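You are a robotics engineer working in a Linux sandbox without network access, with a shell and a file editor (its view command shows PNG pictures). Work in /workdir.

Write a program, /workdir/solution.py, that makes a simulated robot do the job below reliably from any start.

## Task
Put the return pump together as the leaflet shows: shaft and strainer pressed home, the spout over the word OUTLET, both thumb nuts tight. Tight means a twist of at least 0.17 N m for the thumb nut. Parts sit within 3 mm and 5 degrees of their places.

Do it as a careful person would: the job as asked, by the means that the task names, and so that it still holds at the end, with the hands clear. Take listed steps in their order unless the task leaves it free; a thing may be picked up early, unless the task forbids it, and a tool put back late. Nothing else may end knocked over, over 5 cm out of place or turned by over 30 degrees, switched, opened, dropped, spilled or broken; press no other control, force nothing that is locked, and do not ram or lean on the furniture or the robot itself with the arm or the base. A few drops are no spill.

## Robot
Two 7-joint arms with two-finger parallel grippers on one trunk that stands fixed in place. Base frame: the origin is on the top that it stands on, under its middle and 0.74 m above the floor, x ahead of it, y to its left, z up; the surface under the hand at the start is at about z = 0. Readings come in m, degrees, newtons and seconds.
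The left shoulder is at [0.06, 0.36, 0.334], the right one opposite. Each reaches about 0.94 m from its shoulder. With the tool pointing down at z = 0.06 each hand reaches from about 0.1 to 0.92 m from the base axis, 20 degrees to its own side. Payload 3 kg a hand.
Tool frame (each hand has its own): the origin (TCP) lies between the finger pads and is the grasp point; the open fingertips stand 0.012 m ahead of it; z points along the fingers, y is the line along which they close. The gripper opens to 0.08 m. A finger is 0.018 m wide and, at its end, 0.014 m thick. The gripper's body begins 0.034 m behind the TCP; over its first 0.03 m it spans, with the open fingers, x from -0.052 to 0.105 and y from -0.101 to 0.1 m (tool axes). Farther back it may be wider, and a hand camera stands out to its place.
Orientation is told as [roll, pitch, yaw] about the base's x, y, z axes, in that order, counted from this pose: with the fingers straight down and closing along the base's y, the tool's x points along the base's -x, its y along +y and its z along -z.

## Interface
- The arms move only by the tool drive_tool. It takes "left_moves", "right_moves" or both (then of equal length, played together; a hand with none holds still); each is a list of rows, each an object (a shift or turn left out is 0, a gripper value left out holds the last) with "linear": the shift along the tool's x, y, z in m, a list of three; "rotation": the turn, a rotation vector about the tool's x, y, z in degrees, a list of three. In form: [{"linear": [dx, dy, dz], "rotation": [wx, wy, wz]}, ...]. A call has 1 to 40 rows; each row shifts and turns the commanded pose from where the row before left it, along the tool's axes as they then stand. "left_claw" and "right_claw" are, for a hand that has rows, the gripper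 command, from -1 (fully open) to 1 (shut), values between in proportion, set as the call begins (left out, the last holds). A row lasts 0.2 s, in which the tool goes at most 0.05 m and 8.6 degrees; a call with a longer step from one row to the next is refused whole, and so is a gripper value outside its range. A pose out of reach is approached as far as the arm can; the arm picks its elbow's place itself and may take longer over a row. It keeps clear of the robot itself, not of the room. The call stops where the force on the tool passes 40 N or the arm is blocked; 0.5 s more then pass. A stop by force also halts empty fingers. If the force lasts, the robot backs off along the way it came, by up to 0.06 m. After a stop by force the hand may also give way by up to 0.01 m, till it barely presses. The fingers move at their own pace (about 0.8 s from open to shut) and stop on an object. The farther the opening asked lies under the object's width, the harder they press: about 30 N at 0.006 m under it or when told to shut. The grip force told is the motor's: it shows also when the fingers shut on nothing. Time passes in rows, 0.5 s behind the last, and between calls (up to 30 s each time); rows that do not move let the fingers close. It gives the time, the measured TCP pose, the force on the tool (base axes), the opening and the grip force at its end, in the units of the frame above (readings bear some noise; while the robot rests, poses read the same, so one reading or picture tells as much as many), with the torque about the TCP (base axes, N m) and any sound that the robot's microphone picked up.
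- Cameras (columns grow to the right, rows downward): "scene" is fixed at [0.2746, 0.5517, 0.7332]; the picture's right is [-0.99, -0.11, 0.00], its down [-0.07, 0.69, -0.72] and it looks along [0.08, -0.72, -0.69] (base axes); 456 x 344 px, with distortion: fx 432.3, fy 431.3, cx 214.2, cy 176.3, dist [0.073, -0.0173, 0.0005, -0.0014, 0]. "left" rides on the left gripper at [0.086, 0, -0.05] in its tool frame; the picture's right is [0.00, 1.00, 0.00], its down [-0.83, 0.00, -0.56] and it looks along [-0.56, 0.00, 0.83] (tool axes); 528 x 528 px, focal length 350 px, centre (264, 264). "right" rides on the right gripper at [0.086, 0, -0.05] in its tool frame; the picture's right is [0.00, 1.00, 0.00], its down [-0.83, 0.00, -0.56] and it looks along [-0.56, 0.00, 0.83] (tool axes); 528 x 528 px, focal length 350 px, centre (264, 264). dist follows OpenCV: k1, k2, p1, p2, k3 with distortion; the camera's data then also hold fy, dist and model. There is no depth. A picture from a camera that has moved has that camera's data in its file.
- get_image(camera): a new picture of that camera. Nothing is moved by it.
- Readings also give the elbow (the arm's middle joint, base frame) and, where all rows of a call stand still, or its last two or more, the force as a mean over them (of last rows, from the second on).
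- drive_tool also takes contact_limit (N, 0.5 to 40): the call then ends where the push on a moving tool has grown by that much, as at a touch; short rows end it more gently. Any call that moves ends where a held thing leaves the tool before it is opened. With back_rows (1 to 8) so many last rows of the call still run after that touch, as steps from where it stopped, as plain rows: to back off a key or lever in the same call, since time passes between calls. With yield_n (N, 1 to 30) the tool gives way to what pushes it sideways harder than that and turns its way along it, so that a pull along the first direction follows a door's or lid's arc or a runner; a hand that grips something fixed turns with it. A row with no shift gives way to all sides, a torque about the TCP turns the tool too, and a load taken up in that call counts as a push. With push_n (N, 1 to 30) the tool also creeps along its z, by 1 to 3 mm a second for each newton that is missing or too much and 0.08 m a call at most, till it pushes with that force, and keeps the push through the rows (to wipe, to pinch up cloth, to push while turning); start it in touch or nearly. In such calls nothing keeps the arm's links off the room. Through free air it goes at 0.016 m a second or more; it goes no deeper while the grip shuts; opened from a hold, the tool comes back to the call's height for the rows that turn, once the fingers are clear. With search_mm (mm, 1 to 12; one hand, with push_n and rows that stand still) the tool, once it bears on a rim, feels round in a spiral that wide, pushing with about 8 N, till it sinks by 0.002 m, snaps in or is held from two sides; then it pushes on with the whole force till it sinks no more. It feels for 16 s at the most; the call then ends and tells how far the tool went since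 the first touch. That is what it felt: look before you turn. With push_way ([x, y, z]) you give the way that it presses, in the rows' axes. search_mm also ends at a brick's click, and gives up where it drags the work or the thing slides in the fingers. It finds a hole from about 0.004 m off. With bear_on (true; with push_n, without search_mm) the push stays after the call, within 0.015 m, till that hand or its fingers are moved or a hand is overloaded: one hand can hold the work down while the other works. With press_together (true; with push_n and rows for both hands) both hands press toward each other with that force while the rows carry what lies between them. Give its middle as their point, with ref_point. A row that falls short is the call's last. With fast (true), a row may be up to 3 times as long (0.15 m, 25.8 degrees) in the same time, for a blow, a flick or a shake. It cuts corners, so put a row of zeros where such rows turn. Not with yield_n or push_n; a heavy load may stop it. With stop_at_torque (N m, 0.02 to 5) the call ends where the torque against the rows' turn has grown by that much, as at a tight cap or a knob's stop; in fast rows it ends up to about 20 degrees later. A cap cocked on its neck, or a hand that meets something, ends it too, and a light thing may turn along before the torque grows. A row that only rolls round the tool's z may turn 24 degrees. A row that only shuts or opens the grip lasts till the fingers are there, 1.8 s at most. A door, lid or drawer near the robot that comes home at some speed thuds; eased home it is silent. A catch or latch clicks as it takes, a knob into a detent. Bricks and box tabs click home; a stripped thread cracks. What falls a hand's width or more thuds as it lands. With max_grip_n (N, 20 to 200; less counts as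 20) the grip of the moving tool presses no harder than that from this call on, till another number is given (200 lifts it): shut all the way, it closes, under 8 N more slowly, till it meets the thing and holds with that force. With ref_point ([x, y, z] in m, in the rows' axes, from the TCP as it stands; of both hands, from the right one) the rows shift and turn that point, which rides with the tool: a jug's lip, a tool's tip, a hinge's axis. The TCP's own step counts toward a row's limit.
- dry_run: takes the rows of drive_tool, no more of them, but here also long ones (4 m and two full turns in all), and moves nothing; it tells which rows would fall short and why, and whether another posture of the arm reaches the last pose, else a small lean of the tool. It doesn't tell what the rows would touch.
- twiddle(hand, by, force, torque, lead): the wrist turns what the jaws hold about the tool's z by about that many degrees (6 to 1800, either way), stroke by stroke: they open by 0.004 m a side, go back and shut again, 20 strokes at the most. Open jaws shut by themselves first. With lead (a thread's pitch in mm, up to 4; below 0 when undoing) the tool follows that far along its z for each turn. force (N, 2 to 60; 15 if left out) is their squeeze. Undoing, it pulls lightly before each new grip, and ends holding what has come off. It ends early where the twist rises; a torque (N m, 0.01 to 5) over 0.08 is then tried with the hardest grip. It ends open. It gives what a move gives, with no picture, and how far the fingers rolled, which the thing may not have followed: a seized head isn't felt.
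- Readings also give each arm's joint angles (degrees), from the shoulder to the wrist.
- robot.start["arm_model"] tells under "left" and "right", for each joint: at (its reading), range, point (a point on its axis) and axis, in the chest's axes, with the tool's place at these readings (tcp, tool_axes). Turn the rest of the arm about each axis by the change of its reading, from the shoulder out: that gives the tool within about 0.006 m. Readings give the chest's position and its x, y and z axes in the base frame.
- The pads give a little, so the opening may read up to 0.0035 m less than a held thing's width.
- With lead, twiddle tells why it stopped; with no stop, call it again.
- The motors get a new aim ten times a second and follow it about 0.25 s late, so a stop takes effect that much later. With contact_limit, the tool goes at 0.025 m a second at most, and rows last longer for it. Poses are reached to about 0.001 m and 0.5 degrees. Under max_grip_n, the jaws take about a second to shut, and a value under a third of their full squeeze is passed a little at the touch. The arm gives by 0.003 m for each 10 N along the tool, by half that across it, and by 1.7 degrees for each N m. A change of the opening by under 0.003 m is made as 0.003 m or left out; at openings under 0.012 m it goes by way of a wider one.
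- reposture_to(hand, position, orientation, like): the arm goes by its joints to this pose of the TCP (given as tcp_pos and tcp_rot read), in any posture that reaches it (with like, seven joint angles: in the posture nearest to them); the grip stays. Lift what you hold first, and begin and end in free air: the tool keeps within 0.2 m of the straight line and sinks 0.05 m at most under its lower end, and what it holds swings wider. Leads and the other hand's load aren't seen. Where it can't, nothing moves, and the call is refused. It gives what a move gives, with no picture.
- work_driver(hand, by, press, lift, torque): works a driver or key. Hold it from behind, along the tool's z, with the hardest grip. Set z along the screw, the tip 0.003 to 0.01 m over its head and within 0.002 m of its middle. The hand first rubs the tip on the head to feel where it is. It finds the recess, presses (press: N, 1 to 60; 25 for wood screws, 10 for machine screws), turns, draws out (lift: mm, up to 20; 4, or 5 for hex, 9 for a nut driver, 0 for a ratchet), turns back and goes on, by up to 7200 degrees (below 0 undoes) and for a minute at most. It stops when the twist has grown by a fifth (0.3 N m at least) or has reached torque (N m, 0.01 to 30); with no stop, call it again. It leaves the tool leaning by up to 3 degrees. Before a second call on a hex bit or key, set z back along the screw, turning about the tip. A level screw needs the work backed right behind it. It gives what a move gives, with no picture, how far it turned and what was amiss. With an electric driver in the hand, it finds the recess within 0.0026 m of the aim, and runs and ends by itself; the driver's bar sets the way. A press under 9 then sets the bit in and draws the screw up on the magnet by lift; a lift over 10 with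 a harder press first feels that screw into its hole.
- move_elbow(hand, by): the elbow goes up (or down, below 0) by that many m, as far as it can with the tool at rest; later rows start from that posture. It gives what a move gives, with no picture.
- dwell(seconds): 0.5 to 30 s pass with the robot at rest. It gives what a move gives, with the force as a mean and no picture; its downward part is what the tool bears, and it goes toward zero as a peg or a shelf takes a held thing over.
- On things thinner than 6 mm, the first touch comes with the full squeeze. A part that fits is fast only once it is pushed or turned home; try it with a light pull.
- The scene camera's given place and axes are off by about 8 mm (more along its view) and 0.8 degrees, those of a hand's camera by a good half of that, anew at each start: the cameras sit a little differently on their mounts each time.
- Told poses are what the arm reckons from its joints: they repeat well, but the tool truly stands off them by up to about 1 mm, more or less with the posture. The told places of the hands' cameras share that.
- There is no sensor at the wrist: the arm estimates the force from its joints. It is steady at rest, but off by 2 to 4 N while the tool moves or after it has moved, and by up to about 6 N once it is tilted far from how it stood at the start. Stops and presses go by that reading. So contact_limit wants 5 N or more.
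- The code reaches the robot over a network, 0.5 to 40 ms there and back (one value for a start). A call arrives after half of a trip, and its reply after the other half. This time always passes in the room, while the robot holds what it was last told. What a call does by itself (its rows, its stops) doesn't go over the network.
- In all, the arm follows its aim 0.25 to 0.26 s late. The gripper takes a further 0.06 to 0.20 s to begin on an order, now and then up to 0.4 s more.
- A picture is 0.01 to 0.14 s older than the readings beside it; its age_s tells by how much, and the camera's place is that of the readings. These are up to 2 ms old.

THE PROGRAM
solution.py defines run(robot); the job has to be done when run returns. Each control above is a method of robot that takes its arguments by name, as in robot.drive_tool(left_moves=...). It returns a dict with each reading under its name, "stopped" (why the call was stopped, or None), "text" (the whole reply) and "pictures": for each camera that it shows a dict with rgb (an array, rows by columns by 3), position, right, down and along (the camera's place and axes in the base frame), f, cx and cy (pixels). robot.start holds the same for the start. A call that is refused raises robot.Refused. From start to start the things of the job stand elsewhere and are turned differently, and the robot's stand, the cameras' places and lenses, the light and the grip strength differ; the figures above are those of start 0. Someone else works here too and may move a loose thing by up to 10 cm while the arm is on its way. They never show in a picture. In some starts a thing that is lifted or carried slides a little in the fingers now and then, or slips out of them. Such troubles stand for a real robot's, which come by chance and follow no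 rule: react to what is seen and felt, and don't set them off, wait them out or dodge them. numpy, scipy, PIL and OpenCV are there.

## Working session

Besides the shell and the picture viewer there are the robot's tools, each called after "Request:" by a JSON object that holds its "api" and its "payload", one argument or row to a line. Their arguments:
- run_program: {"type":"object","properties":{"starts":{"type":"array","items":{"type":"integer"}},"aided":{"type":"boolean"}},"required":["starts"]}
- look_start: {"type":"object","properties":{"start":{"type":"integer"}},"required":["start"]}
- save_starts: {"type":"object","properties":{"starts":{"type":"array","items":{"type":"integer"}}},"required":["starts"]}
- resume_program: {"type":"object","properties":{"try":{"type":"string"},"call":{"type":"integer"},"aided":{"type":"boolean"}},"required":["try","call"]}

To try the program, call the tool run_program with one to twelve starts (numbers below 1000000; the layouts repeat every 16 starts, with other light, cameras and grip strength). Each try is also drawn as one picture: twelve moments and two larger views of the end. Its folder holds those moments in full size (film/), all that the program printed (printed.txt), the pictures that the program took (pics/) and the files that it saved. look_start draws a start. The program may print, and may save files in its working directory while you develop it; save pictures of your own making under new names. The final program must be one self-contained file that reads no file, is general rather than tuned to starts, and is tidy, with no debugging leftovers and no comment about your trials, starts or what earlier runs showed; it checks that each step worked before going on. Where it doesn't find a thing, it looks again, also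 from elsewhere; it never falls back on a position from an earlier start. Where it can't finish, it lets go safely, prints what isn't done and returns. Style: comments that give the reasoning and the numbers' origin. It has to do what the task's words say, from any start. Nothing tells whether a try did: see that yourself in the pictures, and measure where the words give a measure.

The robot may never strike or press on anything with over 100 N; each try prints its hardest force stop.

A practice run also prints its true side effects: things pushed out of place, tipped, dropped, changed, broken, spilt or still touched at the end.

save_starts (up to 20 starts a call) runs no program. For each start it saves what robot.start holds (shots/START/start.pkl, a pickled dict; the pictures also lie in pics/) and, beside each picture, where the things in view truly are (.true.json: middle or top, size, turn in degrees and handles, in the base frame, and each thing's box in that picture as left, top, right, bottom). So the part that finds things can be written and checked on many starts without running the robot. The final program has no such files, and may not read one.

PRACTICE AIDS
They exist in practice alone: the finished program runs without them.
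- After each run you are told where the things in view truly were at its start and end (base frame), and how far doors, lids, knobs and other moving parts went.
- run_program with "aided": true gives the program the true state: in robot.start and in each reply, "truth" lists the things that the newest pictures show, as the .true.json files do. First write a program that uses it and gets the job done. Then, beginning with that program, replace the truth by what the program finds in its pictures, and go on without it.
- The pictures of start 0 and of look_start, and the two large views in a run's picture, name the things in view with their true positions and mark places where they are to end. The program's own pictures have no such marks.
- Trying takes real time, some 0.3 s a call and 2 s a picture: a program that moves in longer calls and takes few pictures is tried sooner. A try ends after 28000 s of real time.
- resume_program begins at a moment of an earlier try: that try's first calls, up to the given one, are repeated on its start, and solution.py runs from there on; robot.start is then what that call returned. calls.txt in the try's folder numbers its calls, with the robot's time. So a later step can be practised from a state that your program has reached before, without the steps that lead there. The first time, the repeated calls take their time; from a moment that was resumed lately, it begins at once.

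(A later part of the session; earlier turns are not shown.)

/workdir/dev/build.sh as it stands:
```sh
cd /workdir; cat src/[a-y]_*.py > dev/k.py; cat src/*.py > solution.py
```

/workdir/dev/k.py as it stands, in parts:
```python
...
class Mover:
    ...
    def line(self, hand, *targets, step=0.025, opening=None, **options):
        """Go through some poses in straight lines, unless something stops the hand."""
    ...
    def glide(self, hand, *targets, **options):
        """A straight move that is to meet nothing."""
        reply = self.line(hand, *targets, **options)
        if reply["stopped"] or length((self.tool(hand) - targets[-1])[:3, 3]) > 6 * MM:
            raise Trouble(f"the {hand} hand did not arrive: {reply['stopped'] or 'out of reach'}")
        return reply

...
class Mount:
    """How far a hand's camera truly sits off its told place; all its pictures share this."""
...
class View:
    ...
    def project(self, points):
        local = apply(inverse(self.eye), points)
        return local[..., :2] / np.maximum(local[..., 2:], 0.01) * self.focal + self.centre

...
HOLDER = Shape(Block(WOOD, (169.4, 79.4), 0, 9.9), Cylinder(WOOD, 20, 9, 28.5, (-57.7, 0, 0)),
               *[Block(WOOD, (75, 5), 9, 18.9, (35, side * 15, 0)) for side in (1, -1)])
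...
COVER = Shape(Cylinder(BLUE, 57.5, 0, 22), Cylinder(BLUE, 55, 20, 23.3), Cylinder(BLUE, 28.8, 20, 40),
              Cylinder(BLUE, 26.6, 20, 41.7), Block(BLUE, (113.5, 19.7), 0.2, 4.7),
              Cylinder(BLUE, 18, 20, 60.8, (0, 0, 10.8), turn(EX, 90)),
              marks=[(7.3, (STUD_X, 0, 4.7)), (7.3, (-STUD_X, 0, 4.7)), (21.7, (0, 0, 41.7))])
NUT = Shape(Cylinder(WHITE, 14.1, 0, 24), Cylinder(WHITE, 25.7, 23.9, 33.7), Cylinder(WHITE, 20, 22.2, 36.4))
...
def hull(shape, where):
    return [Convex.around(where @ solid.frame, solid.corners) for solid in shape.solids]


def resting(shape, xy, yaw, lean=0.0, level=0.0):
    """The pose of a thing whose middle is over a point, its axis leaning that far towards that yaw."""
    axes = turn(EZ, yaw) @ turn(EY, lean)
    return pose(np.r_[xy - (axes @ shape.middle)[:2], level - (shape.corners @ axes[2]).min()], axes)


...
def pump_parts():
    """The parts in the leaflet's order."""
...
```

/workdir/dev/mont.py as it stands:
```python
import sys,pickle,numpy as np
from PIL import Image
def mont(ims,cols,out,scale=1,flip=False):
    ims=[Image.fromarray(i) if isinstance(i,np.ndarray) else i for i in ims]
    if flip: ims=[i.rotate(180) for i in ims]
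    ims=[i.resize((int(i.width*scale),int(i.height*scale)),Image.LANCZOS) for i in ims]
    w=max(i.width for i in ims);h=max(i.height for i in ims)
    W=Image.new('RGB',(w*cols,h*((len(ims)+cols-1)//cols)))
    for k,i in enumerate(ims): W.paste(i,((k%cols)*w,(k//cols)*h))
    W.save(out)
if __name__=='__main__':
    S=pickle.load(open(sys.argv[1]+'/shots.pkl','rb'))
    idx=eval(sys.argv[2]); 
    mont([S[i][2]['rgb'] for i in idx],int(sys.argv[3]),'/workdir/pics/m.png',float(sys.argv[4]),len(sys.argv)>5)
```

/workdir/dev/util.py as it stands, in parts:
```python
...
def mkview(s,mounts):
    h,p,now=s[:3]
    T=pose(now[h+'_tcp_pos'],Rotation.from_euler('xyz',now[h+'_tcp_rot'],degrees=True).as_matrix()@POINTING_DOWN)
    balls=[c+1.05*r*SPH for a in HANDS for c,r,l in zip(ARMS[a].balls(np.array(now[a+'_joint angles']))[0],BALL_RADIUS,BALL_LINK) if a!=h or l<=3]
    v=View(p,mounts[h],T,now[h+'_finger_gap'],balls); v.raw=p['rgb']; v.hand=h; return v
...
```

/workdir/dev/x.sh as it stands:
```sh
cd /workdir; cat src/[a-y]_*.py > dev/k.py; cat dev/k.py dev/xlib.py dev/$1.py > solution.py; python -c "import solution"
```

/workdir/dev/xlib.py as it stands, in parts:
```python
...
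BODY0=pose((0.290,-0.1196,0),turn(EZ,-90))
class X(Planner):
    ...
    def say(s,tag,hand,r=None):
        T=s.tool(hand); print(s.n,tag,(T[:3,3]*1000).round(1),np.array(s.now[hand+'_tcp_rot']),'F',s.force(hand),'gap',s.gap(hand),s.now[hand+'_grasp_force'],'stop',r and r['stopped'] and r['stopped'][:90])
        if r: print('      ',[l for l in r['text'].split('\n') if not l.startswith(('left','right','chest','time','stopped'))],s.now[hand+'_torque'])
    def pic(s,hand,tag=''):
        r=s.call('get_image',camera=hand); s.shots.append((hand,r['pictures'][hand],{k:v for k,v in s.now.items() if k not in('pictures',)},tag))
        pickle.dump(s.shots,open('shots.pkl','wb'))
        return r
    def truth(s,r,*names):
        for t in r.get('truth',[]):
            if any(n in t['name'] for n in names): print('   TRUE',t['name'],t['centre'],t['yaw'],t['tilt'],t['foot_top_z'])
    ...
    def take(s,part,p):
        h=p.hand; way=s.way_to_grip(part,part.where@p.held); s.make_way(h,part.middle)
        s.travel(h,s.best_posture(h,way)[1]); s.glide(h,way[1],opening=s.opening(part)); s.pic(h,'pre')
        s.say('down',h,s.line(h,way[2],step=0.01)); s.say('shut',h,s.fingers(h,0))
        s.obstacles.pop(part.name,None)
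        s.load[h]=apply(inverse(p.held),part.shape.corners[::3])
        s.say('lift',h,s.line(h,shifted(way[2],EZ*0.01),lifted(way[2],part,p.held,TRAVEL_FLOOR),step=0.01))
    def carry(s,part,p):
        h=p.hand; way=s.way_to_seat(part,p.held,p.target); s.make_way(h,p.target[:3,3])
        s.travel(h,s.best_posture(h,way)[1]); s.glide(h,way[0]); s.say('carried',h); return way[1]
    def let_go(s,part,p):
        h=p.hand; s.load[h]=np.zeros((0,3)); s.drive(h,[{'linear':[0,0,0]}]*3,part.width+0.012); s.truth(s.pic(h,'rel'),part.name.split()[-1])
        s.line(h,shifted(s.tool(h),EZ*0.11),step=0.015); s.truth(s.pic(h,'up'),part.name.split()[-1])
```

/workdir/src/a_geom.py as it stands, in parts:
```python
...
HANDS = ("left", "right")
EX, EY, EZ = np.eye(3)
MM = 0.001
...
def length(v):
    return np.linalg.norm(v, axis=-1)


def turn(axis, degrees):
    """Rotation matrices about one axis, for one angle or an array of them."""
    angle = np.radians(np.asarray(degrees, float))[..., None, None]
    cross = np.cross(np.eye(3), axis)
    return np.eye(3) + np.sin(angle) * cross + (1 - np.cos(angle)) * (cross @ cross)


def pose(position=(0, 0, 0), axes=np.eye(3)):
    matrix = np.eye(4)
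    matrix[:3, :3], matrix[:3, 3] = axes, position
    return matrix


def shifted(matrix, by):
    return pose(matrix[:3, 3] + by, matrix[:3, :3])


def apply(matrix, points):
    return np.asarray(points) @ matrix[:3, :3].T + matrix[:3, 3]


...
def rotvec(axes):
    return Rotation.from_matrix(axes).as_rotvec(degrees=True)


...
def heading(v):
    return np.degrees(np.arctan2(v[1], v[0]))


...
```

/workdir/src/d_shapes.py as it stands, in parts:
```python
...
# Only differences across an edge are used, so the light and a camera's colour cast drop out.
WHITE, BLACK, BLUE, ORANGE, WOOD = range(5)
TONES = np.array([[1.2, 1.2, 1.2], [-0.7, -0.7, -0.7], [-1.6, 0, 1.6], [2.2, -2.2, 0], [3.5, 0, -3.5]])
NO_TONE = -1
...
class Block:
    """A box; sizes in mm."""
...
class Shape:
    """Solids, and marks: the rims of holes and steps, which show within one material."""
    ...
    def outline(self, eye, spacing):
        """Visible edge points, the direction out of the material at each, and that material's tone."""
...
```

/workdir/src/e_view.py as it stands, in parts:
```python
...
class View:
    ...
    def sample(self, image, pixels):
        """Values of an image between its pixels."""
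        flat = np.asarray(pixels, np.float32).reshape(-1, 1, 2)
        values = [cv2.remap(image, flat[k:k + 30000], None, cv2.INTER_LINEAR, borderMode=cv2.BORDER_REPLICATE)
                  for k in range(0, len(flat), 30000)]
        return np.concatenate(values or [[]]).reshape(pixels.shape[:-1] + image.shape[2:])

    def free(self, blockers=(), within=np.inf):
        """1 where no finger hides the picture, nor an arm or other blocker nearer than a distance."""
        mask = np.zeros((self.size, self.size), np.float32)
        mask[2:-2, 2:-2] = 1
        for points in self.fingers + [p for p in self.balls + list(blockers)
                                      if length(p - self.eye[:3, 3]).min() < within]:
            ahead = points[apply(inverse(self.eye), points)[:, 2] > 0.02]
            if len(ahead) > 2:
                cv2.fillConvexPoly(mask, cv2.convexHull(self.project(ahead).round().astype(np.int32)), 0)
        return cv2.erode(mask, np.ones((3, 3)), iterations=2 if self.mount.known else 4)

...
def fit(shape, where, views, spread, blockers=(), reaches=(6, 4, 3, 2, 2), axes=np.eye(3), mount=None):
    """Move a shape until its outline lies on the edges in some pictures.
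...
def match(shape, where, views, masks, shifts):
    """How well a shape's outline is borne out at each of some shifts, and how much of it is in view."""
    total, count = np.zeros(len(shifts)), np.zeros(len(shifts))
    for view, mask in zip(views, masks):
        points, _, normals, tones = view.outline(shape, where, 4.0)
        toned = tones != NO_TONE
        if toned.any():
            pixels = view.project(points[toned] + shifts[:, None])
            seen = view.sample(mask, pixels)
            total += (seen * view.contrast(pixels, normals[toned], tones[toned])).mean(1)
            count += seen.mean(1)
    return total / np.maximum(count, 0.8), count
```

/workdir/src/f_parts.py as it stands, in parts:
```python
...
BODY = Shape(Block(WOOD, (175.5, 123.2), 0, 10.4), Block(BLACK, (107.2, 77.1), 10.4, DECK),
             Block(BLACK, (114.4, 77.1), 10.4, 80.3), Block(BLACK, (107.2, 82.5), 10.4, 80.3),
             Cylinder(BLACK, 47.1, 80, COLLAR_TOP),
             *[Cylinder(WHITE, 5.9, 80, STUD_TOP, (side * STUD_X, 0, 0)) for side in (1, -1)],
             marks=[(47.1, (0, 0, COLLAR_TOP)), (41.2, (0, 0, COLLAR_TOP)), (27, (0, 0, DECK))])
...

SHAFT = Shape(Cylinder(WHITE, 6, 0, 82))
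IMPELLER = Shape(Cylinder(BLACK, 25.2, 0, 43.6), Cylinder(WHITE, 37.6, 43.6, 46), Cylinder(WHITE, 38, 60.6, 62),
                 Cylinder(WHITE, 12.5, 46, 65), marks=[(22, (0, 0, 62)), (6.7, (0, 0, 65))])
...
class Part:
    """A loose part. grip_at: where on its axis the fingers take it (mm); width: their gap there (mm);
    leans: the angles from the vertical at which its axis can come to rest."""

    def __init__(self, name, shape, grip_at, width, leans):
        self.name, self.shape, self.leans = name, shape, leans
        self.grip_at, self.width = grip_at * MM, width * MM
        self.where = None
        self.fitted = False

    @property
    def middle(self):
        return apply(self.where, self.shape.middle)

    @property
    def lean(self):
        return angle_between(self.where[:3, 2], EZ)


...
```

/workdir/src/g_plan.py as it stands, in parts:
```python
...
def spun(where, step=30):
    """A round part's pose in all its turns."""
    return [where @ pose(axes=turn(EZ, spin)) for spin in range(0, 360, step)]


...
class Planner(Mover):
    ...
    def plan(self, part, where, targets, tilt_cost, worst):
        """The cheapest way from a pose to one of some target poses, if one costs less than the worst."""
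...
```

Request:
{"api": "resume_program", "payload": {
  "try": "030_start0",
  "call": 320,
  "aided": true
}}

```text
start 0: the program ran to its end; ended at 709 s after 96 calls; force stops 0; side effects: none; picture: runs/033_start0/film.png
truly, at the start (base frame, m): impeller middle [0.296, 0.044, 0.033], turned -42.0 degrees; orange seal ring middle [0.145, 0.077, 0.021], turned -74.0 degrees; blue pump cover middle [0.142, -0.193, 0.021], turned 61.0 degrees; ceramic shaft middle [0.119, 0.166, 0.051], turned -74.0 degrees; thumb nut middle [0.285, -0.353, 0.013], turned 62.0 degrees; thumb nut middle [0.237, -0.427, 0.013], turned 158.0 degrees; intake strainer middle [0.447, -0.345, 0.018], turned 138.0 degrees; leaflet middle [0.577, -0.037, 0.133], turned -106.0 degrees
truly, at the end (base frame, m): blue pump cover middle [0.274, -0.121, 0.109], turned -91.0 degrees; thumb nut middle [0.33, 0.121, 0.012], turned 30.0 degrees; thumb nut middle [0.29, -0.074, 0.111], turned 141.0 degrees; intake strainer middle [0.463, -0.31, 0.017], turned 40.0 degrees; pump parts holder middle [0.135, 0.111, 0.014], turned -74.0 degrees; leaflet middle [0.577, -0.037, 0.133], turned -106.0 degrees
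9 -118.1] F [ 0.2 -0.9 -0.6] gap 0.0237 30.1 stop None
       ['stops so far: 1, the hardest at 43 N'] [0.21, 0.06, -0.28]
61 carried [319.8 126.5 114.9] [ -0.1 -15.2 150.2] F [ 0.5 -1.1  1.3] gap 0.0237 29.6 stop None
   TRUE thumb nut [0.33, 0.121, 0.017] 13.0 90 [0.005, 0.03]
   TRUE thumb nut [0.29, -0.074, 0.111] 141.0 0 [0.093, 0.13]
64 touch [319.6 126.6  15.3] [ -0.1 -15.2 150.2] F [-0.3 -0.4  1.2] gap 0.0237 29.7 stop stopped in row 8 (left hand): the force on the tool changed by as much as was asked; the c
       ['stops so far: 1, the hardest at 43 N'] [-0.08, -0.07, -0.04]
target [0.3198 0.1259 0.0152] [0.3458 0.1109 0.0128]
   TRUE thumb nut [0.33, 0.121, 0.012] 16.0 90 [0.0, 0.025]
   TRUE thumb nut [0.29, -0.074, 0.111] 141.0 0 [0.093, 0.13]
   TRUE thumb nut [0.332, 0.123, 0.012] 60.0 90 [-0.003, 0.027]
   TRUE thumb nut [0.29, -0.074, 0.111] 141.0 0 [0.093, 0.13]
   TRUE thumb nut [0.332, 0.123, 0.012] 60.0 90 [-0.003, 0.027]
   TRUE thumb nut [0.29, -0.074, 0.111] 141.0 0 [0.093, 0.13]
second thumb nut False 0.5950040991989647 right [ 0. 90. -0.] [-0.0002  0.      0.03  ] 0.6649813652038574
80 down [319.6 126.1  12.8] [  0.    0.1 149.9] F [1.2 0.7 1.7] gap 0.0433 0.1 stop None
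       ['stops so far: 1, the hardest at 43 N'] [-0.22, 0.02, 0.08]
81 shut [319.8 125.8  12.9] [  0.    0.1 149.9] F [1.1 0.5 2.4] gap 0.0233 30.5 stop None
       ['stops so far: 1, the hardest at 43 N'] [-0.25, 0.06, 0.1]
82 lift [320.  125.4 114.7] [  0.    0.1 149.9] F [ 0.2  2.4 -0.3] gap 0.0233 29.9 stop None
       ['stops so far: 1, the hardest at 43 N'] [-0.28, -0.01, -0.03]
86 carried [323.9 130.  115.1] [  0.1   0.  120. ] F [-0.7 -0.3  1. ] gap 0.0233 30.2 stop None
   TRUE thumb nut [0.33, 0.121, 0.018] 23.0 88 [0.002, 0.033]
   TRUE thumb nut [0.29, -0.074, 0.111] 141.0 0 [0.093, 0.13]
89 touch [324.  130.3  13.8] [  0.1   0.  120. ] F [-0.2  1.6  1. ] gap 0.0233 29.7 stop stopped in row 8 (right hand): the force on the tool changed by as much as was asked; the 
       ['stops so far: 1, the hardest at 43 N'] [-0.17, 0.05, -0.08]
target [0.3241 0.1302 0.013 ] [0.3391 0.1042 0.0128]
   TRUE thumb nut [0.33, 0.121, 0.012] 24.0 88 [-0.004, 0.028]
   TRUE thumb nut [0.29, -0.074, 0.111] 141.0 0 [0.093, 0.13]
   TRUE thumb nut [0.33, 0.121, 0.012] 30.0 90 [-0.003, 0.027]
   TRUE thumb nut [0.29, -0.074, 0.111] 141.0 0 [0.093, 0.13]
   TRUE thumb nut [0.33, 0.121, 0.012] 30.0 90 [-0.003, 0.027]
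   TRUE thumb nut [0.29, -0.074, 0.111] 141.0 0 [0.093, 0.13]
```

```bash
cd /workdir; grep -v "stops so far\|0.29, -0.074" runs/033_start0/printed.txt | cut -c1-200 | head -40
```

```text
strainer False 2.082073979222235 right [ 90.      -0.     155.8846] [0.    0.    0.032] 0.6856920719146729
8 down [ 439.3 -337.9   17.8] [ -0.3  30.1 -41.9] F [0.8 3.5 0.3] gap 0.0538 0.1 stop None
9 shut [ 439.4 -337.9   17.9] [ -0.3  30.1 -41.9] F [0.7 3.5 0.5] gap 0.0355 30.3 stop None
10 lift [ 438.9 -337.7   77.3] [ -0.3  30.  -41.9] F [ 2.3 -0.2  1.9] gap 0.0 23.8 stop stopped in row 7 (right hand): the held thing left the tool; the commanded pose is now the
14 carried [ 394.8 -321.4  115.1] [ -0.2  30.  -60.1] F [1.6 0.5 1.8] gap 0.0 23.5 stop None
   TRUE intake strainer [0.459, -0.314, 0.018] 41.0 90 [-0.005, 0.041]
17 touch [ 395.2 -321.7   15. ] [ -0.2  30.1 -60.1] F [-0.2  1.3  4.8] gap 0.0 23.4 stop None
target [ 0.3949 -0.3211  0.0178] [ 0.4108 -0.3488  0.0178]
   TRUE intake strainer [0.459, -0.314, 0.018] 41.0 90 [-0.005, 0.041]
   TRUE intake strainer [0.462, -0.311, 0.017] 40.0 90 [-0.005, 0.039]
   TRUE intake strainer [0.462, -0.311, 0.017] 40.0 90 [-0.005, 0.039]
strainer False 2.0355743173136873 right [ 90.      -0.     155.8846] [0.    0.    0.032] 0.6525824069976807
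26 down [ 394.7 -321.1   18.4] [  0.2  30.  -60. ] F [-1.6 -1.1  6.4] gap 0.0533 0.1 stop None
27 shut [ 394.5 -321.3   17.7] [  0.1  30.1 -60.2] F [ 0.7 -0.2  2.2] gap 0.0 22.2 stop None
28 lift [ 394.3 -321.3  115.1] [  0.1  30.1 -60.2] F [-0.9 -0.5  0.3] gap 0.0 21.2 stop None
29 carried [ 394.6 -321.3  115. ] [  0.1  30.1 -60.2] F [-0.7 -0.5  0.3] gap 0.0 21.6 stop None
   TRUE intake strainer [0.463, -0.31, 0.017] 40.0 90 [-0.005, 0.039]
32 touch [ 395.4 -322.4   15. ] [  0.1  30.1 -60.2] F [2.1 1.1 1.5] gap 0.0 21.3 stop stopped in row 11 (right hand): the force on the tool changed by as much as was asked; the
target [ 0.3948 -0.3211  0.0178] [ 0.4108 -0.3488  0.0178]
   TRUE intake strainer [0.463, -0.31, 0.017] 40.0 90 [-0.005, 0.039]
   TRUE intake strainer [0.463, -0.31, 0.017] 40.0 90 [-0.005, 0.039]
   TRUE intake strainer [0.463, -0.31, 0.017] 40.0 90 [-0.005, 0.039]
second thumb nut False 1.7945233580849664 left [-0. 75. -0.] [-0.0023  0.      0.03  ] 0.670940637588501
47 down [ 278.3 -362.8   15. ] [  -0.1  -14.8 -118.2] F [ 0.1 -0.2  1.4] gap 0.0428 0.0 stop None
48 shut [ 278.4 -362.8   15.2] [   0.   -14.8 -118.2] F [ 0.1 -0.4  1.2] gap 0.0237 30.3 stop None
49 lift [ 279.  -362.6  115.3] [   0.   -14.9 -118.1] F [ 0.2 -0.9 -0.6] gap 0.0237 30.1 stop None
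61 carried [319.8 126.5 114.9] [ -0.1 -15.2 150.2] F [ 0.5 -1.1  1.3] gap 0.0237 29.6 stop None
   TRUE thumb nut [0.33, 0.121, 0.017] 13.0 90 [0.005, 0.03]
64 touch [319.6 126.6  15.3] [ -0.1 -15.2 150.2] F [-0.3 -0.4  1.2] gap 0.0237 29.7 stop stopped in row 8 (left hand): the force on the tool changed by as much as was asked; the c
target [0.3198 0.1259 0.0152] [0.3458 0.1109 0.0128]
   TRUE thumb nut [0.33, 0.121, 0.012] 16.0 90 [0.0, 0.025]
   TRUE thumb nut [0.332, 0.123, 0.012] 60.0 90 [-0.003, 0.027]
   TRUE thumb nut [0.332, 0.123, 0.012] 60.0 90 [-0.003, 0.027]
second thumb nut False 0.5950040991989647 right [ 0. 90. -0.] [-0.0002  0.      0.03  ] 0.6649813652038574
80 down [319.6 126.1  12.8] [  0.    0.1 149.9] F [1.2 0.7 1.7] gap 0.0433 0.1 stop None
81 shut [319.8 125.8  12.9] [  0.    0.1 149.9] F [1.1 0.5 2.4] gap 0.0233 30.5 stop None
82 lift [320.  125.4 114.7] [  0.    0.1 149.9] F [ 0.2  2.4 -0.3] gap 0.0233 29.9 stop None
86 carried [323.9 130.  115.1] [  0.1   0.  120. ] F [-0.7 -0.3  1. ] gap 0.0233 30.2 stop None
   TRUE thumb nut [0.33, 0.121, 0.018] 23.0 88 [0.002, 0.033]
89 touch [324.  130.3  13.8] [  0.1   0.  120. ] F [-0.2  1.6  1. ] gap 0.0233 29.7 stop stopped in row 8 (right hand): the force on the tool changed by as much as was asked; the 
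```

View /workdir/runs/033_start0/film.png

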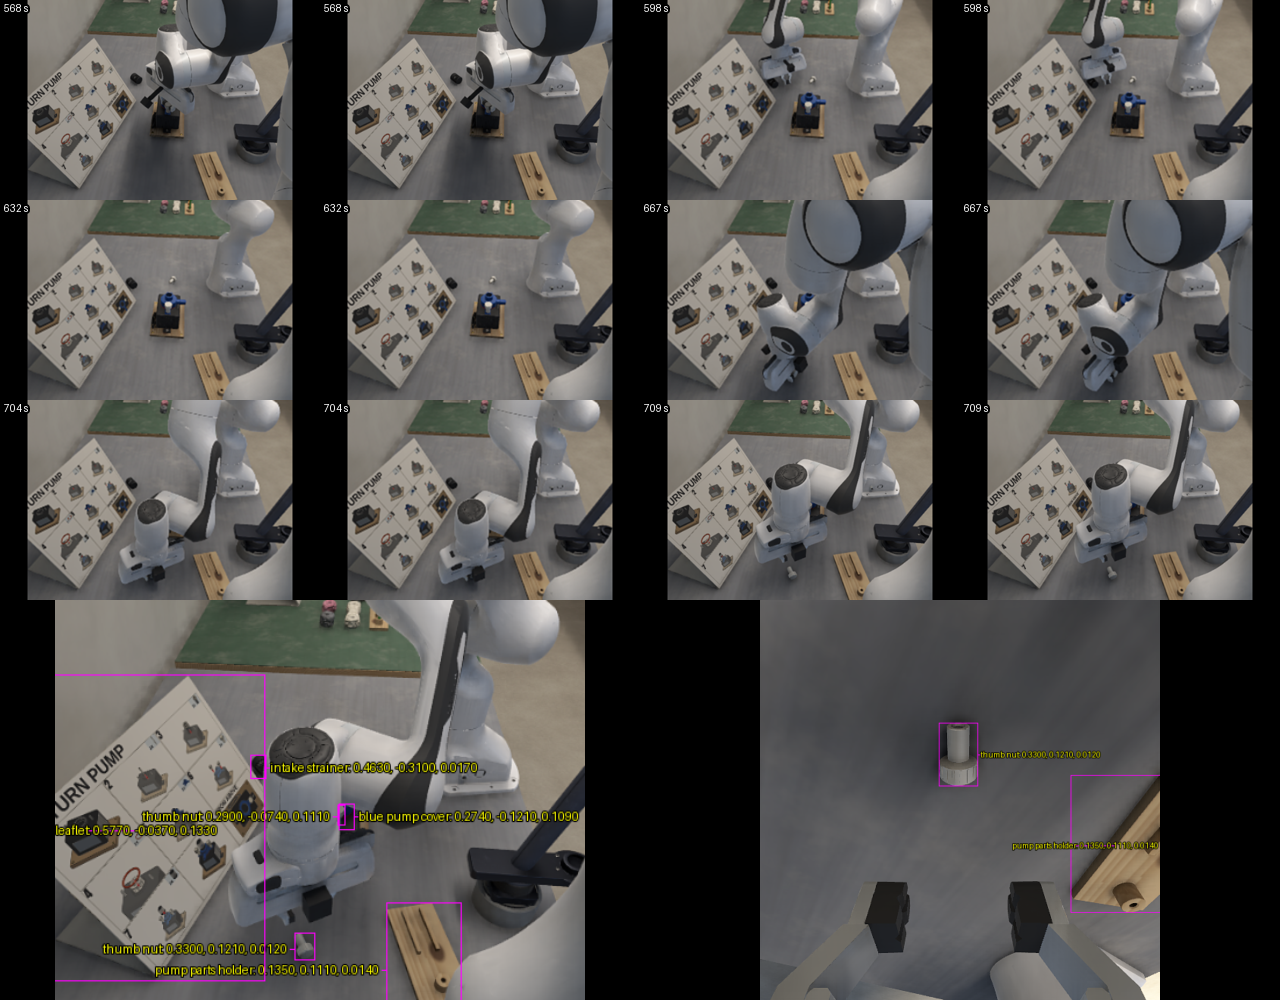

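```bash
cd /workdir
cat > dev/x4.py <<'EOF'
def run(robot):
    m=X(robot); Z=[{'linear':[0,0,0]}]
    m.obstacles['cover']=hull(COVER,BODY0@pose((0,0,0.088)))
    m.obstacles['nut1']=hull(NUT,BODY0@pose((-0.046,0,0.093)))
    m.obstacles['holder']=hull(HOLDER,pose((0.1352,0.1107,0),turn(EZ,-73.87)))
    P=pump_parts(); nut,st=P[5],P[6]; part=nut
    nut.where=resting(NUT,(0.33,0.121),120,90)
    m.obstacles[nut.name]=hull(NUT,nut.where)
    N=BODY0@pose((0.046,0,0.099))
    p=m.plan(part,part.where,spun(N),lambda t:abs(t-45)/30,8)
    print(p.cost,p.hand,rotvec(p.held[:3,:3]),p.held[:3,3])
    m.take(part,p); T=m.carry(part,p); h=p.hand
    m.glide(h,shifted(T,EZ*0.008),step=0.01); m.truth(m.pic(h,'hover'),'nut')
    m.say('touch',h,m.line(h,shifted(T,-EZ*0.004),step=0.001,contact_limit=6)); print('target',T[:3,3],p.target[:3,3]); m.truth(m.pic(h,'touch'),'nut')
    m.let_go(part,p)
EOF
sh dev/x.sh x4
```

```text
(no output)
```

Request:
{"api": "resume_program", "payload": {
  "try": "033_start0",
  "call": 416,
  "aided": true
}}

```text
refused: call: 1 to 414 in that try
```

Request:
{"api": "resume_program", "payload": {
  "try": "033_start0",
  "call": 414,
  "aided": true
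}}

```text
start 0: the program ran to its end; ended at 749 s after 29 calls; force stops 0; side effects: none; picture: runs/034_start0/film.png
truly, at the start (base frame, m): impeller middle [0.296, 0.044, 0.033], turned -42.0 degrees; orange seal ring middle [0.145, 0.077, 0.021], turned -74.0 degrees; blue pump cover middle [0.142, -0.193, 0.021], turned 61.0 degrees; ceramic shaft middle [0.119, 0.166, 0.051], turned -74.0 degrees; thumb nut middle [0.285, -0.353, 0.013], turned 62.0 degrees; thumb nut middle [0.237, -0.427, 0.013], turned 158.0 degrees; intake strainer middle [0.447, -0.345, 0.018], turned 138.0 degrees; leaflet middle [0.577, -0.037, 0.133], turned -106.0 degrees
truly, at the end (base frame, m): orange seal ring middle [0.291, -0.12, 0.086], turned -180.0 degrees; blue pump cover middle [0.274, -0.12, 0.109], turned -90.0 degrees; thumb nut middle [0.305, -0.175, 0.099], turned -111.0 degrees; thumb nut middle [0.29, -0.074, 0.111], turned 141.0 degrees; intake strainer middle [0.405, -0.329, 0.018], turned 30.0 degrees; leaflet middle [0.577, -0.037, 0.133], turned -106.0 degrees; pump parts holder middle [0.135, 0.111, 0.014], turned -74.0 degrees
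3.943627834613724 right [  0. 120.   0.] [-0.003  0.     0.03 ]
4 down [324.4 130.8  15.8] [  0.   30.1 119.9] F [0.2 0.5 0.4] gap 0.0433 0.1 stop None
       ['stops so far: 1, the hardest at 43 N'] [-0.14, -0.07, 0.28]
5 shut [324.4 130.8  15.5] [  0.   30.1 119.9] F [0.2 0.2 0.4] gap 0.0233 29.6 stop None
       ['stops so far: 1, the hardest at 43 N'] [-0.11, -0.08, 0.3]
6 lift [324.  130.5 115.6] [  0.   30.1 119.9] F [-0.5  1.4 -0.8] gap 0.0233 29.8 stop None
       ['stops so far: 1, the hardest at 43 N'] [-0.34, -0.2, 0.16]
21 carried [ 290.3 -168.6  187.5] [  0.3 -59.9  89.8] F [ 1.1 -0.4  1.5] gap 0.0233 30.2 stop None
   TRUE thumb nut [0.29, -0.163, 0.126] -75.0 4 [0.107, 0.145]
   TRUE thumb nut [0.29, -0.074, 0.111] 141.0 0 [0.093, 0.13]
24 touch [ 290.6 -169.2  133.1] [  0.3 -59.9  89.8] F [-1.6 -0.1  2.7] gap 0.0233 29.8 stop stopped in row 7 (right hand): the force on the tool changed by as much as was asked; the 
       ['stops so far: 1, the hardest at 43 N'] [-0.3, -0.22, -0.16]
target [ 0.29   -0.1686  0.129 ] [ 0.29   -0.1656  0.099 ]
   TRUE thumb nut [0.291, -0.163, 0.122] -75.0 4 [0.102, 0.141]
   TRUE thumb nut [0.29, -0.074, 0.111] 141.0 0 [0.093, 0.13]
   TRUE thumb nut [0.296, -0.156, 0.116] -56.0 41 [0.091, 0.14]
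   TRUE thumb nut [0.29, -0.074, 0.111] 141.0 0 [0.093, 0.13]
   TRUE thumb nut [0.305, -0.175, 0.099] -111.0 100 [0.08, 0.117]
   TRUE thumb nut [0.29, -0.074, 0.111] 141.0 0 [0.093, 0.13]
```

```bash
cd /workdir/dev; cat truth.py | head -30; cat > t5.py <<'EOF'
from util import *
import re
def truth(s):
    T={}
    for f in glob.glob(f'/workdir/shots/{s}/pics/*.true.json'):
        j=json.load(open(f)); j=j if isinstance(j,list) else j.get('things',j)
        for t in j: T[(t['name'],tuple(t['centre']))]=t
    return list(T.values())
def survey(s):
    d=glob.glob(f'/workdir/runs/00[567]_start{s}/shots.pkl')[0]; return pickle.load(open(d,'rb'))
if __name__=='__main__':
  ims=[]
  for s in (0,3,9,12):
    L=[t for t in truth(s) if t['name']=='leaflet'][0]; print(L)
    W=pose((*L['centre'][:2],0),turn(EZ,L['yaw']))
    mounts={h:Mount() for h in HANDS}; V=[mkview(x,mounts) for x in survey(s)]
    V.sort(key=lambda v:length(v.project(W[:3,3])-264))
    for v in V[:2]:
        im=v.raw.copy()
        for pts,c in (([(-.21,-.0965,0),(.21,-.0965,0),(.21,.038,.265),(-.21,.038,.265)],(0,255,0)),([(-.21,.0965,0),(.21,.0965,0),(.21,.038,.265),(-.21,.038,.265)],(255,0,0))):
            cv2.polylines(im,[v.project(apply(W,np.array(pts))).astype(np.int32)],True,c,1)
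        ims.append(im)
  mont(ims,4,'/workdir/pics/m.png',0.75)
EOF
python t5.py
```

```text
CAMERA_ON_TOOL = pose((0.086, 0, -0.05), np.array([[0, 1, 0], [-0.8263, 0, -0.5633], [-0.5633, 0, 0.8263]]).T)
def viewpoint(target,dist,az,el):
    along=turn(EZ,az)@turn(EY,el)@EX; right=turn(EZ,az)@EY
    return pose(np.array(target)-dist*along,np.c_[right,np.cross(along,right),along])@inverse(CAMERA_ON_TOOL)
{'name': 'leaflet', 'centre': [0.577, -0.037, 0.133], 'size': [0.42, 0.193, 0.265], 'yaw': -106.0, 'tilt': 0, 'foot_top_z': [0.0, 0.265], 'box': [0, 0, 528, 397]}Traceback (most recent call last):
  File "/workdir/dev/t5.py", line 14, in <module>
    L=[t for t in truth(s) if t['name']=='leaflet'][0]; print(L)
      ~~~~~~~~~~~~~~~~~~~~~~~~~~~~~~~~~~~~~~~~~~~~~^^^
IndexError: list index out of range
```

View /workdir/pics/m.png

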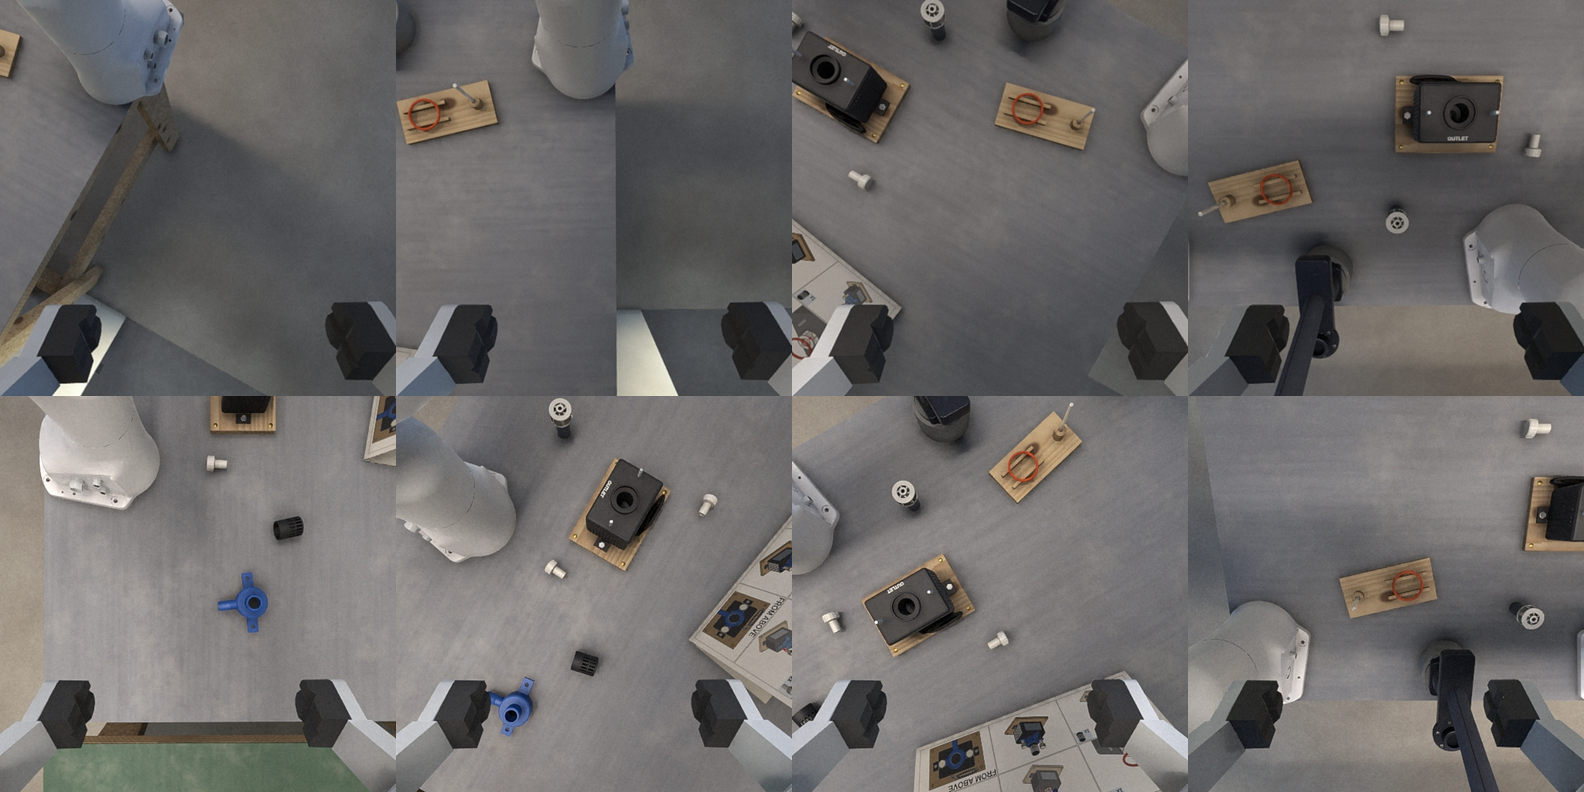

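```bash
cd /workdir/dev; sed -i 's/for s in (0,3,9,12):/for s in [s for s in range(16) if any(t["name"]=="leaflet" for t in truth(s))][:8:2]:/' t5.py; python t5.py
```

```text
{'name': 'leaflet', 'centre': [0.577, -0.037, 0.133], 'size': [0.42, 0.193, 0.265], 'yaw': -106.0, 'tilt': 0, 'foot_top_z': [0.0, 0.265], 'box': [0, 0, 528, 397]}
{'name': 'leaflet', 'centre': [0.62, 0.069, 0.133], 'size': [0.42, 0.193, 0.265], 'yaw': -95.0, 'tilt': 0, 'foot_top_z': [0.0, 0.265], 'box': [0, 102, 268, 397]}
{'name': 'leaflet', 'centre': [0.62, -0.053, 0.133], 'size': [0.42, 0.193, 0.265], 'yaw': -93.0, 'tilt': 0, 'foot_top_z': [0.0, 0.265], 'box': [0, 135, 222, 508]}
{'name': 'leaflet', 'centre': [0.518, 0.004, 0.133], 'size': [0.42, 0.193, 0.265], 'yaw': -73.0, 'tilt': 0, 'foot_top_z': [0.0, 0.265], 'box': [0, 0, 184, 243]}
```

View /workdir/pics/m.png

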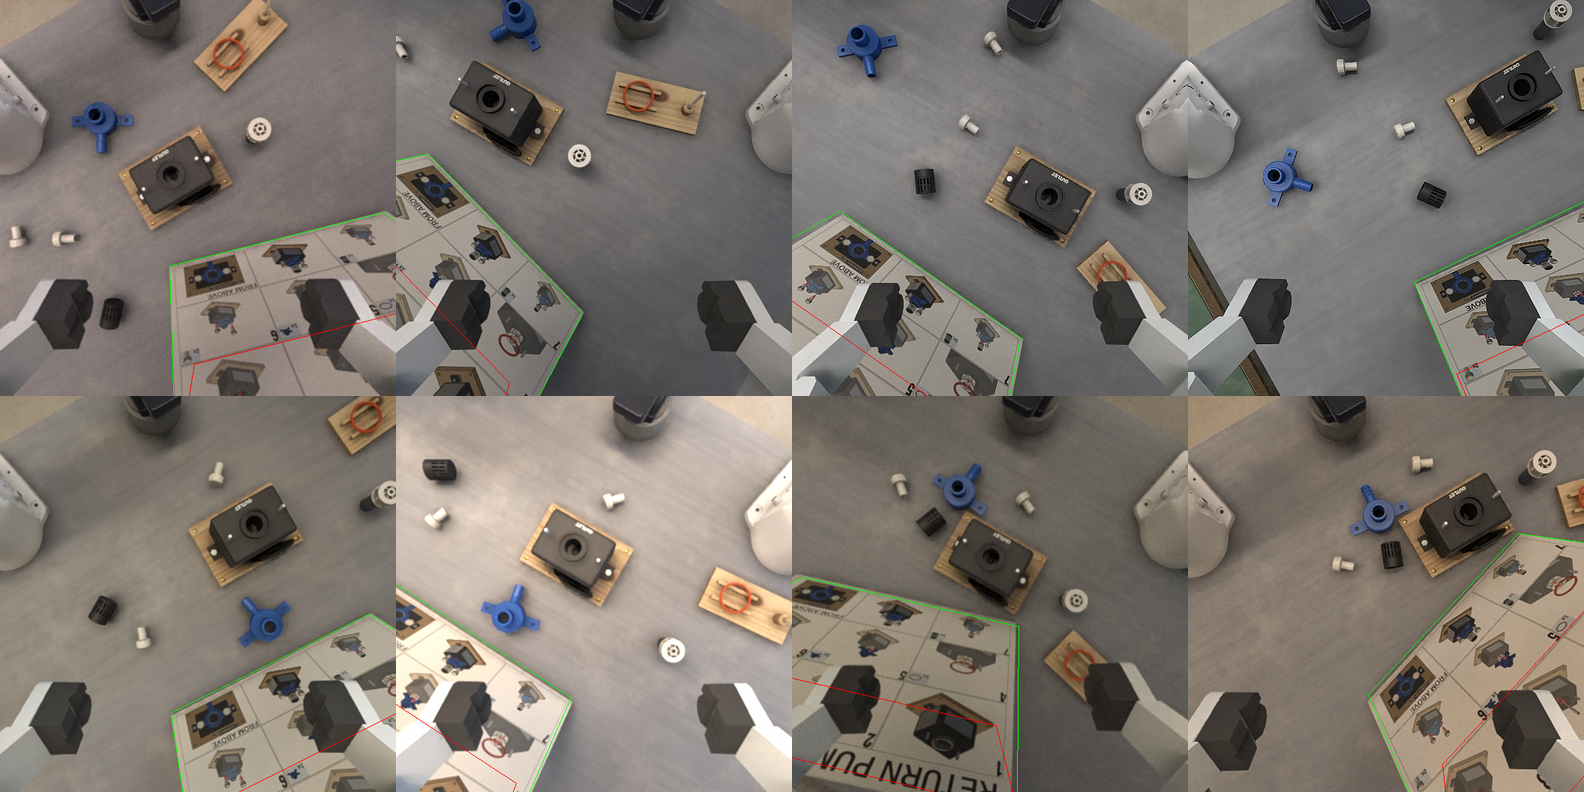

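```bash
cd /workdir; python - <<'EOF'
p='src/d_shapes.py'; s=open(p).read()
s=s.replace('''WHITE, BLACK, BLUE, ORANGE, WOOD = range(5)
TONES = np.array([[1.2, 1.2, 1.2], [-0.7, -0.7, -0.7], [-1.6, 0, 1.6], [2.2, -2.2, 0], [3.5, 0, -3.5]])''','''WHITE, BLACK, BLUE, ORANGE, WOOD, PAPER = range(6)
TONES = np.array([[1.2, 1.2, 1.2], [-0.7, -0.7, -0.7], [-1.6, 0, 1.6], [2.2, -2.2, 0], [3.5, 0, -3.5],
                  [4.5, 1, -3.5]], np.float32)''')
open(p,'w').write(s)
p='src/e_view.py'; s=open(p).read()
s=s.replace('''    @property
    def eye(self):''','''    def coarse(self, factor):
        """The same picture with larger pixels, in which a rough guess of a big thing already matches."""
        small = copy.copy(self)
        small.size = self.size // factor
        small.rgb = cv2.resize(self.rgb, (small.size, small.size), interpolation=cv2.INTER_AREA)
        small.log = np.log(small.rgb + 6)
        small.focal, small.centre = self.focal / factor, (self.centre + 0.5) / factor - 0.5
        return small

    @property
    def eye(self):''')
s=s.replace("return cv2.erode(mask, np.ones((3, 3)), iterations=2 if self.mount.known else 4)","return cv2.erode(mask, np.ones((3, 3)), iterations=int(self.focal * (0.007 if self.mount.known else 0.014)))")
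s=s.replace('''        points, _, normals, tones = view.outline(shape, where, 4.0)
        toned = tones != NO_TONE
        if toned.any():
''','''        if not view.sample(mask, view.project(apply(where, shape.corners[::3]) + shifts[::7, None])).any():
            continue
        points, _, normals, tones = view.outline(shape, where, 4.0)
        toned = tones != NO_TONE
        if toned.any():
''')
s=s.rstrip('\n')+'''


def grid(low, high, step):
    """Level points between two corners, as rows by columns by 3."""
    x, y = np.meshgrid(*[np.arange(a, b + step / 2, step) for a, b in zip(low, high)], indexing="ij")
    return np.dstack([x, y, 0 * x])


def best_match(shape, guesses, views, masks, reach, step):
    """The best of some poses, each tried at all level shifts up to a reach."""
    reach = np.broadcast_to(reach, 2)
    shifts = grid(-reach, reach, step).reshape(-1, 3)
    scores = np.array([match(shape, where, views, masks, shifts)[0] for where in guesses])
    guess, shift = np.unravel_index(scores.argmax(), scores.shape)
    return shifted(guesses[guess], shifts[shift])


def spots(views, masks, low, high, tone, height, thickness, extent):
    """Places, best first, where all pictures show a patch of this tone and size at this height."""
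    cell = 3 * MM
    points = grid(low, high, cell) + EZ * height
    total, count = 0.0, 0.0
    for view, mask in zip(views, masks):
        pixels = view.project(points)
        seen = view.sample(mask, pixels)
        shade = view.sample(view.log @ TONES[tone], pixels)
        # What is thinner than the patch should be is grain; what is much thicker is background.
        shade = cv2.blur(shade, (max(1, int(thickness / 3 / cell)),) * 2)
        shade = cv2.morphologyEx(shade, cv2.MORPH_TOPHAT, np.ones((2 * int(thickness / cell) + 3,) * 2))
        total, count = total + seen * (np.clip(shade, 0, 1.5) ** 2), count + seen
    size = 2 * int(extent / 2 / cell) + 1
    disc = cv2.getStructuringElement(cv2.MORPH_ELLIPSE, (size, size)).astype(np.float32)
    score = cv2.GaussianBlur(cv2.filter2D(total / (count + 0.3), -1, disc / disc.sum()), (0, 0), size / 8)
    peaks = (score >= cv2.dilate(score, disc.astype(np.uint8))) & (score > max(0.2 * score.max(), 0.01))
    return points[peaks][np.argsort(-score[peaks])][:, :2]


'''
open(p,'w').write(s)
p='src/f_parts.py'; s=open(p).read()
s=s.replace('''
SHAFT = Shape(''','''# The leaflet is an A3 sheet that leans back on a prop; its front is on the -y side.
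LEAFLET = Shape(Block(PAPER, (420, 1), 0, 298, (0, -96, 0), turn(EX, -27.5)))
LEAFLET_CORNERS = np.array([(x, y, z) for x in (-0.21, 0.21) for y, z in ((-0.097, 0), (0.045, 0.267), (0.1, 0))])

SHAFT = Shape(''')
open(p,'w').write(s)
EOF
sh dev/build.sh; cd dev; cat > t6.py <<'EOF'
from t5 import *
TR=[np.array(list(itertools.product(*zip(a,b)))) for a,b in (((-0.065,-0.052,0),(0.045,0.052,0.08)),((-0.135,-0.035,0.07),(0.075,0.035,0.115)),((-0.14,-0.022,0.1),(0.01,0.022,0.5)))]
ims=[]
for s in range(16):
    t=time.time(); L=[t for t in truth(s) if t['name']=='leaflet']
    mounts={h:Mount() for h in HANDS}; V=[mkview(x,mounts) for x in survey(s)]
    C=[v.coarse(4) for v in V]; M=[v.free() for v in C]
    W=best_match(LEAFLET,[pose((0.58,0,0),turn(EZ,y)) for y in range(-135,-44,5)],C,M,(0.16,0.4),0.012)
    W,sup=fit(LEAFLET,W,C,[0.02,0.02,0.001,0,0,5],reaches=(4,3,2))
    sc=match(LEAFLET,W,C,M,np.zeros((1,3)))
    t1=time.time()-t
    bl=TR+[apply(W,LEAFLET_CORNERS)]
    M=[v.free(bl) for v in V]
    P=spots(V,M,(0.1,-0.6),(0.6,0.6),BLACK,0.07,0.09,0.09)
    C=[v.coarse(3) for v in V]; MC=[v.free(bl) for v in C]
    B=best_match(BODY,[pose((*P[0],0),turn(EZ,y)) for y in range(-180,0,6)],C,MC,0.024,0.004)
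    B,sb0=fit(BODY,B,C,[0.01,0.01,0.002,0,0,5],bl,reaches=(3,2))
    out=[]
    for h in HANDS:
        Bh,sb=fit(BODY,B,[v for v in V if v.hand==h],[0.005,0.005,0.001,0,0,2],bl,reaches=(9,7,5,4,3,2,2),mount=mounts[h]); out+=[sb,(Bh[:3,3]*1000).round(1),round(heading(Bh[:3,0]),1),(mounts[h].error[:3,3]*1000).round(1)]
    print(s,W[:2,3].round(3),round(heading(W[:3,0])),round(sup,2),np.round(sc,2).ravel(),L and (L[0]['centre'][:2],L[0]['yaw']),len(P),round(t1,1),round(time.time()-t,1)); print('    ',round(sb0,2),*[np.round(o,2) for o in out])
EOF
python t6.py
```

```text
0 [ 0.575 -0.036] -106 0.92 [0.76 1.24] ([0.577, -0.037], -106.0) 5 4.5 6.2
     0.75 0.85 [ 290.3 -119.3    0.5] -90.0 [-0.7  1.   0.6] 0.81 [ 290.1 -120.2    0.5] -90.0 [0.6 1.4 1.2]
1 [ 0.578 -0.162] -91 0.96 [0.85 1.35] ([0.578, -0.157], -91.0) 4 4.2 6.0
     0.7 0.81 [289.8 -20.5   0. ] -90.1 [-1.7  3.1  2.9] 0.8 [290.9 -20.8   0. ] -90.0 [ 2.3 -3.4 -1.1]
2 [0.622 0.07 ] -94 0.94 [0.88 0.98] ([0.62, 0.069], -95.0) 5 4.2 6.0
     0.67 0.85 [289.2 180.5  -0.8] -89.9 [-1.8 -2.1 -7.2] 0.82 [290.3 180.2  -0.7] -90.2 [-2.  -1.1 -4.6]
3 [0.513 0.307] -85 0.94 [0.82 1.54] [] 5 4.0 5.8
     0.84 0.83 [288.9 179.   -0.4] -90.1 [ 0.2  0.9 -2.6] 0.81 [288.5 179.9  -0.3] -89.9 [-0.4  1.3 -0.9]
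4 [ 0.651 -0.034] -82 0.99 [0.86 0.72] ([0.65, -0.04], -82.0) 6 3.9 5.6
     0.79 0.83 [ 289.6 -120.4    0.2] -90.0 [-4.8 -1.7  5.1] 0.79 [ 290.5 -120.    -0.1] -90.0 [-1.1  1.3 -3.3]
5 [ 0.623 -0.05 ] -93 0.94 [0.81 0.88] ([0.62, -0.053], -93.0) 6 4.1 5.8
     0.77 0.82 [291.1  30.3   0. ] -90.0 [-1.3 -0.9 -0.4] 0.84 [291.4  29.9   0.1] -90.2 [ 1.7 -0.5  2.1]
6 [0.562 0.278] -93 0.88 [0.83 1.25] ([0.552, 0.276], -92.0) 4 4.0 5.7
     0.68 0.67 [247.3 230.6   0.3] -90.2 [-1.  -2.1  2. ] 0.79 [242.1 230.6  -0. ] -90.3 [ 0.8 -0.3 -7.4]
7 [ 0.522 -0.001] -72 0.71 [0.66 1.88] ([0.518, 0.004], -73.0) 4 3.7 5.3
     0.69 0.77 [289.4  79.    0.4] -90.1 [ 2.5  7.3 -0. ] 0.81 [289.   78.9   0.8] -90.0 [ 2.7 -1.6  8.4]
8 [ 0.55  -0.037] -71 0.95 [0.82 1.77] ([0.553, -0.038], -70.0) 6 3.5 4.9
     0.69 0.8 [291.  -20.8   0.4] -89.8 [-2.3  3.3  2.9] 0.79 [290.3 -20.4  -0.2] -89.9 [  3.3   2.  -12.7]
9 [ 0.652 -0.179] -102 0.82 [0.56 0.63] ([0.653, -0.169], -100.0) 3 3.5 5.0
     0.81 0.8 [ 290.6 -221.3   -0.2] -89.6 [-2.4 -3.8  9. ] 0.83 [ 288.1 -221.7   -0.6] -90.1 [ 0.8 -2.5 -2. ]
10 [0.559 0.055] -82 0.89 [0.85 1.47] ([0.563, 0.057], -81.0) 5 3.5 5.0
     0.67 0.81 [289.9 -19.9  -0.6] -89.9 [ 2.4  1.7 -8.1] 0.8 [289.  -20.2  -0.4] -89.9 [ 2.8 -1.2 -5. ]
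11 [ 0.637 -0.194] -94 0.95 [0.75 0.7 ] ([0.642, -0.2], -94.0) 6 3.5 4.9
     0.73 0.82 [ 289.8 -119.7   -0.4] -90.2 [-0.6  0.6 -0.1] 0.8 [ 291.2 -118.2   -0.7] -90.0 [-0.   0.5 -7.9]
12 [0.555 0.054] -111 0.88 [0.73 1.77] ([0.557, 0.056], -111.0) 5 3.4 4.8
     0.64 0.82 [289.2 -20.3   0.4] -90.2 [-2.9  0.9  6.4] 0.81 [289.9 -18.9   0. ] -90.0 [-0.3 -2.6 -6.1]
13 [0.594 0.269] -97 0.97 [0.83 0.92] ([0.591, 0.268], -97.0) 4 3.2 4.6
     0.74 0.82 [289.4 179.7   0.7] -90.2 [ 1.9  0.5 -0.6] 0.77 [291.7 181.4   1.1] -90.3 [ 1.2 -3.1 10.7]
14 [ 0.613 -0.142] -92 0.84 [0.91 1.09] ([0.608, -0.141], -92.0) 4 3.4 4.9
     0.7 0.83 [289.3 -19.7   0. ] -90.0 [-3.8 -3.2  2.1] 0.83 [290.2 -19.9  -0.3] -89.9 [-1.5 -3.4 -5.5]
15 [0.654 0.106] -101 0.88 [0.86 0.91] ([0.65, 0.101], -101.0) 9 3.4 4.8
     0.69 0.8 [290.2  80.3  -0.6] -89.9 [-2.3 -5.  -3.9] 0.8 [291.3  79.3  -0.5] -89.9 [-4.4 -0.5 -1.5]
```

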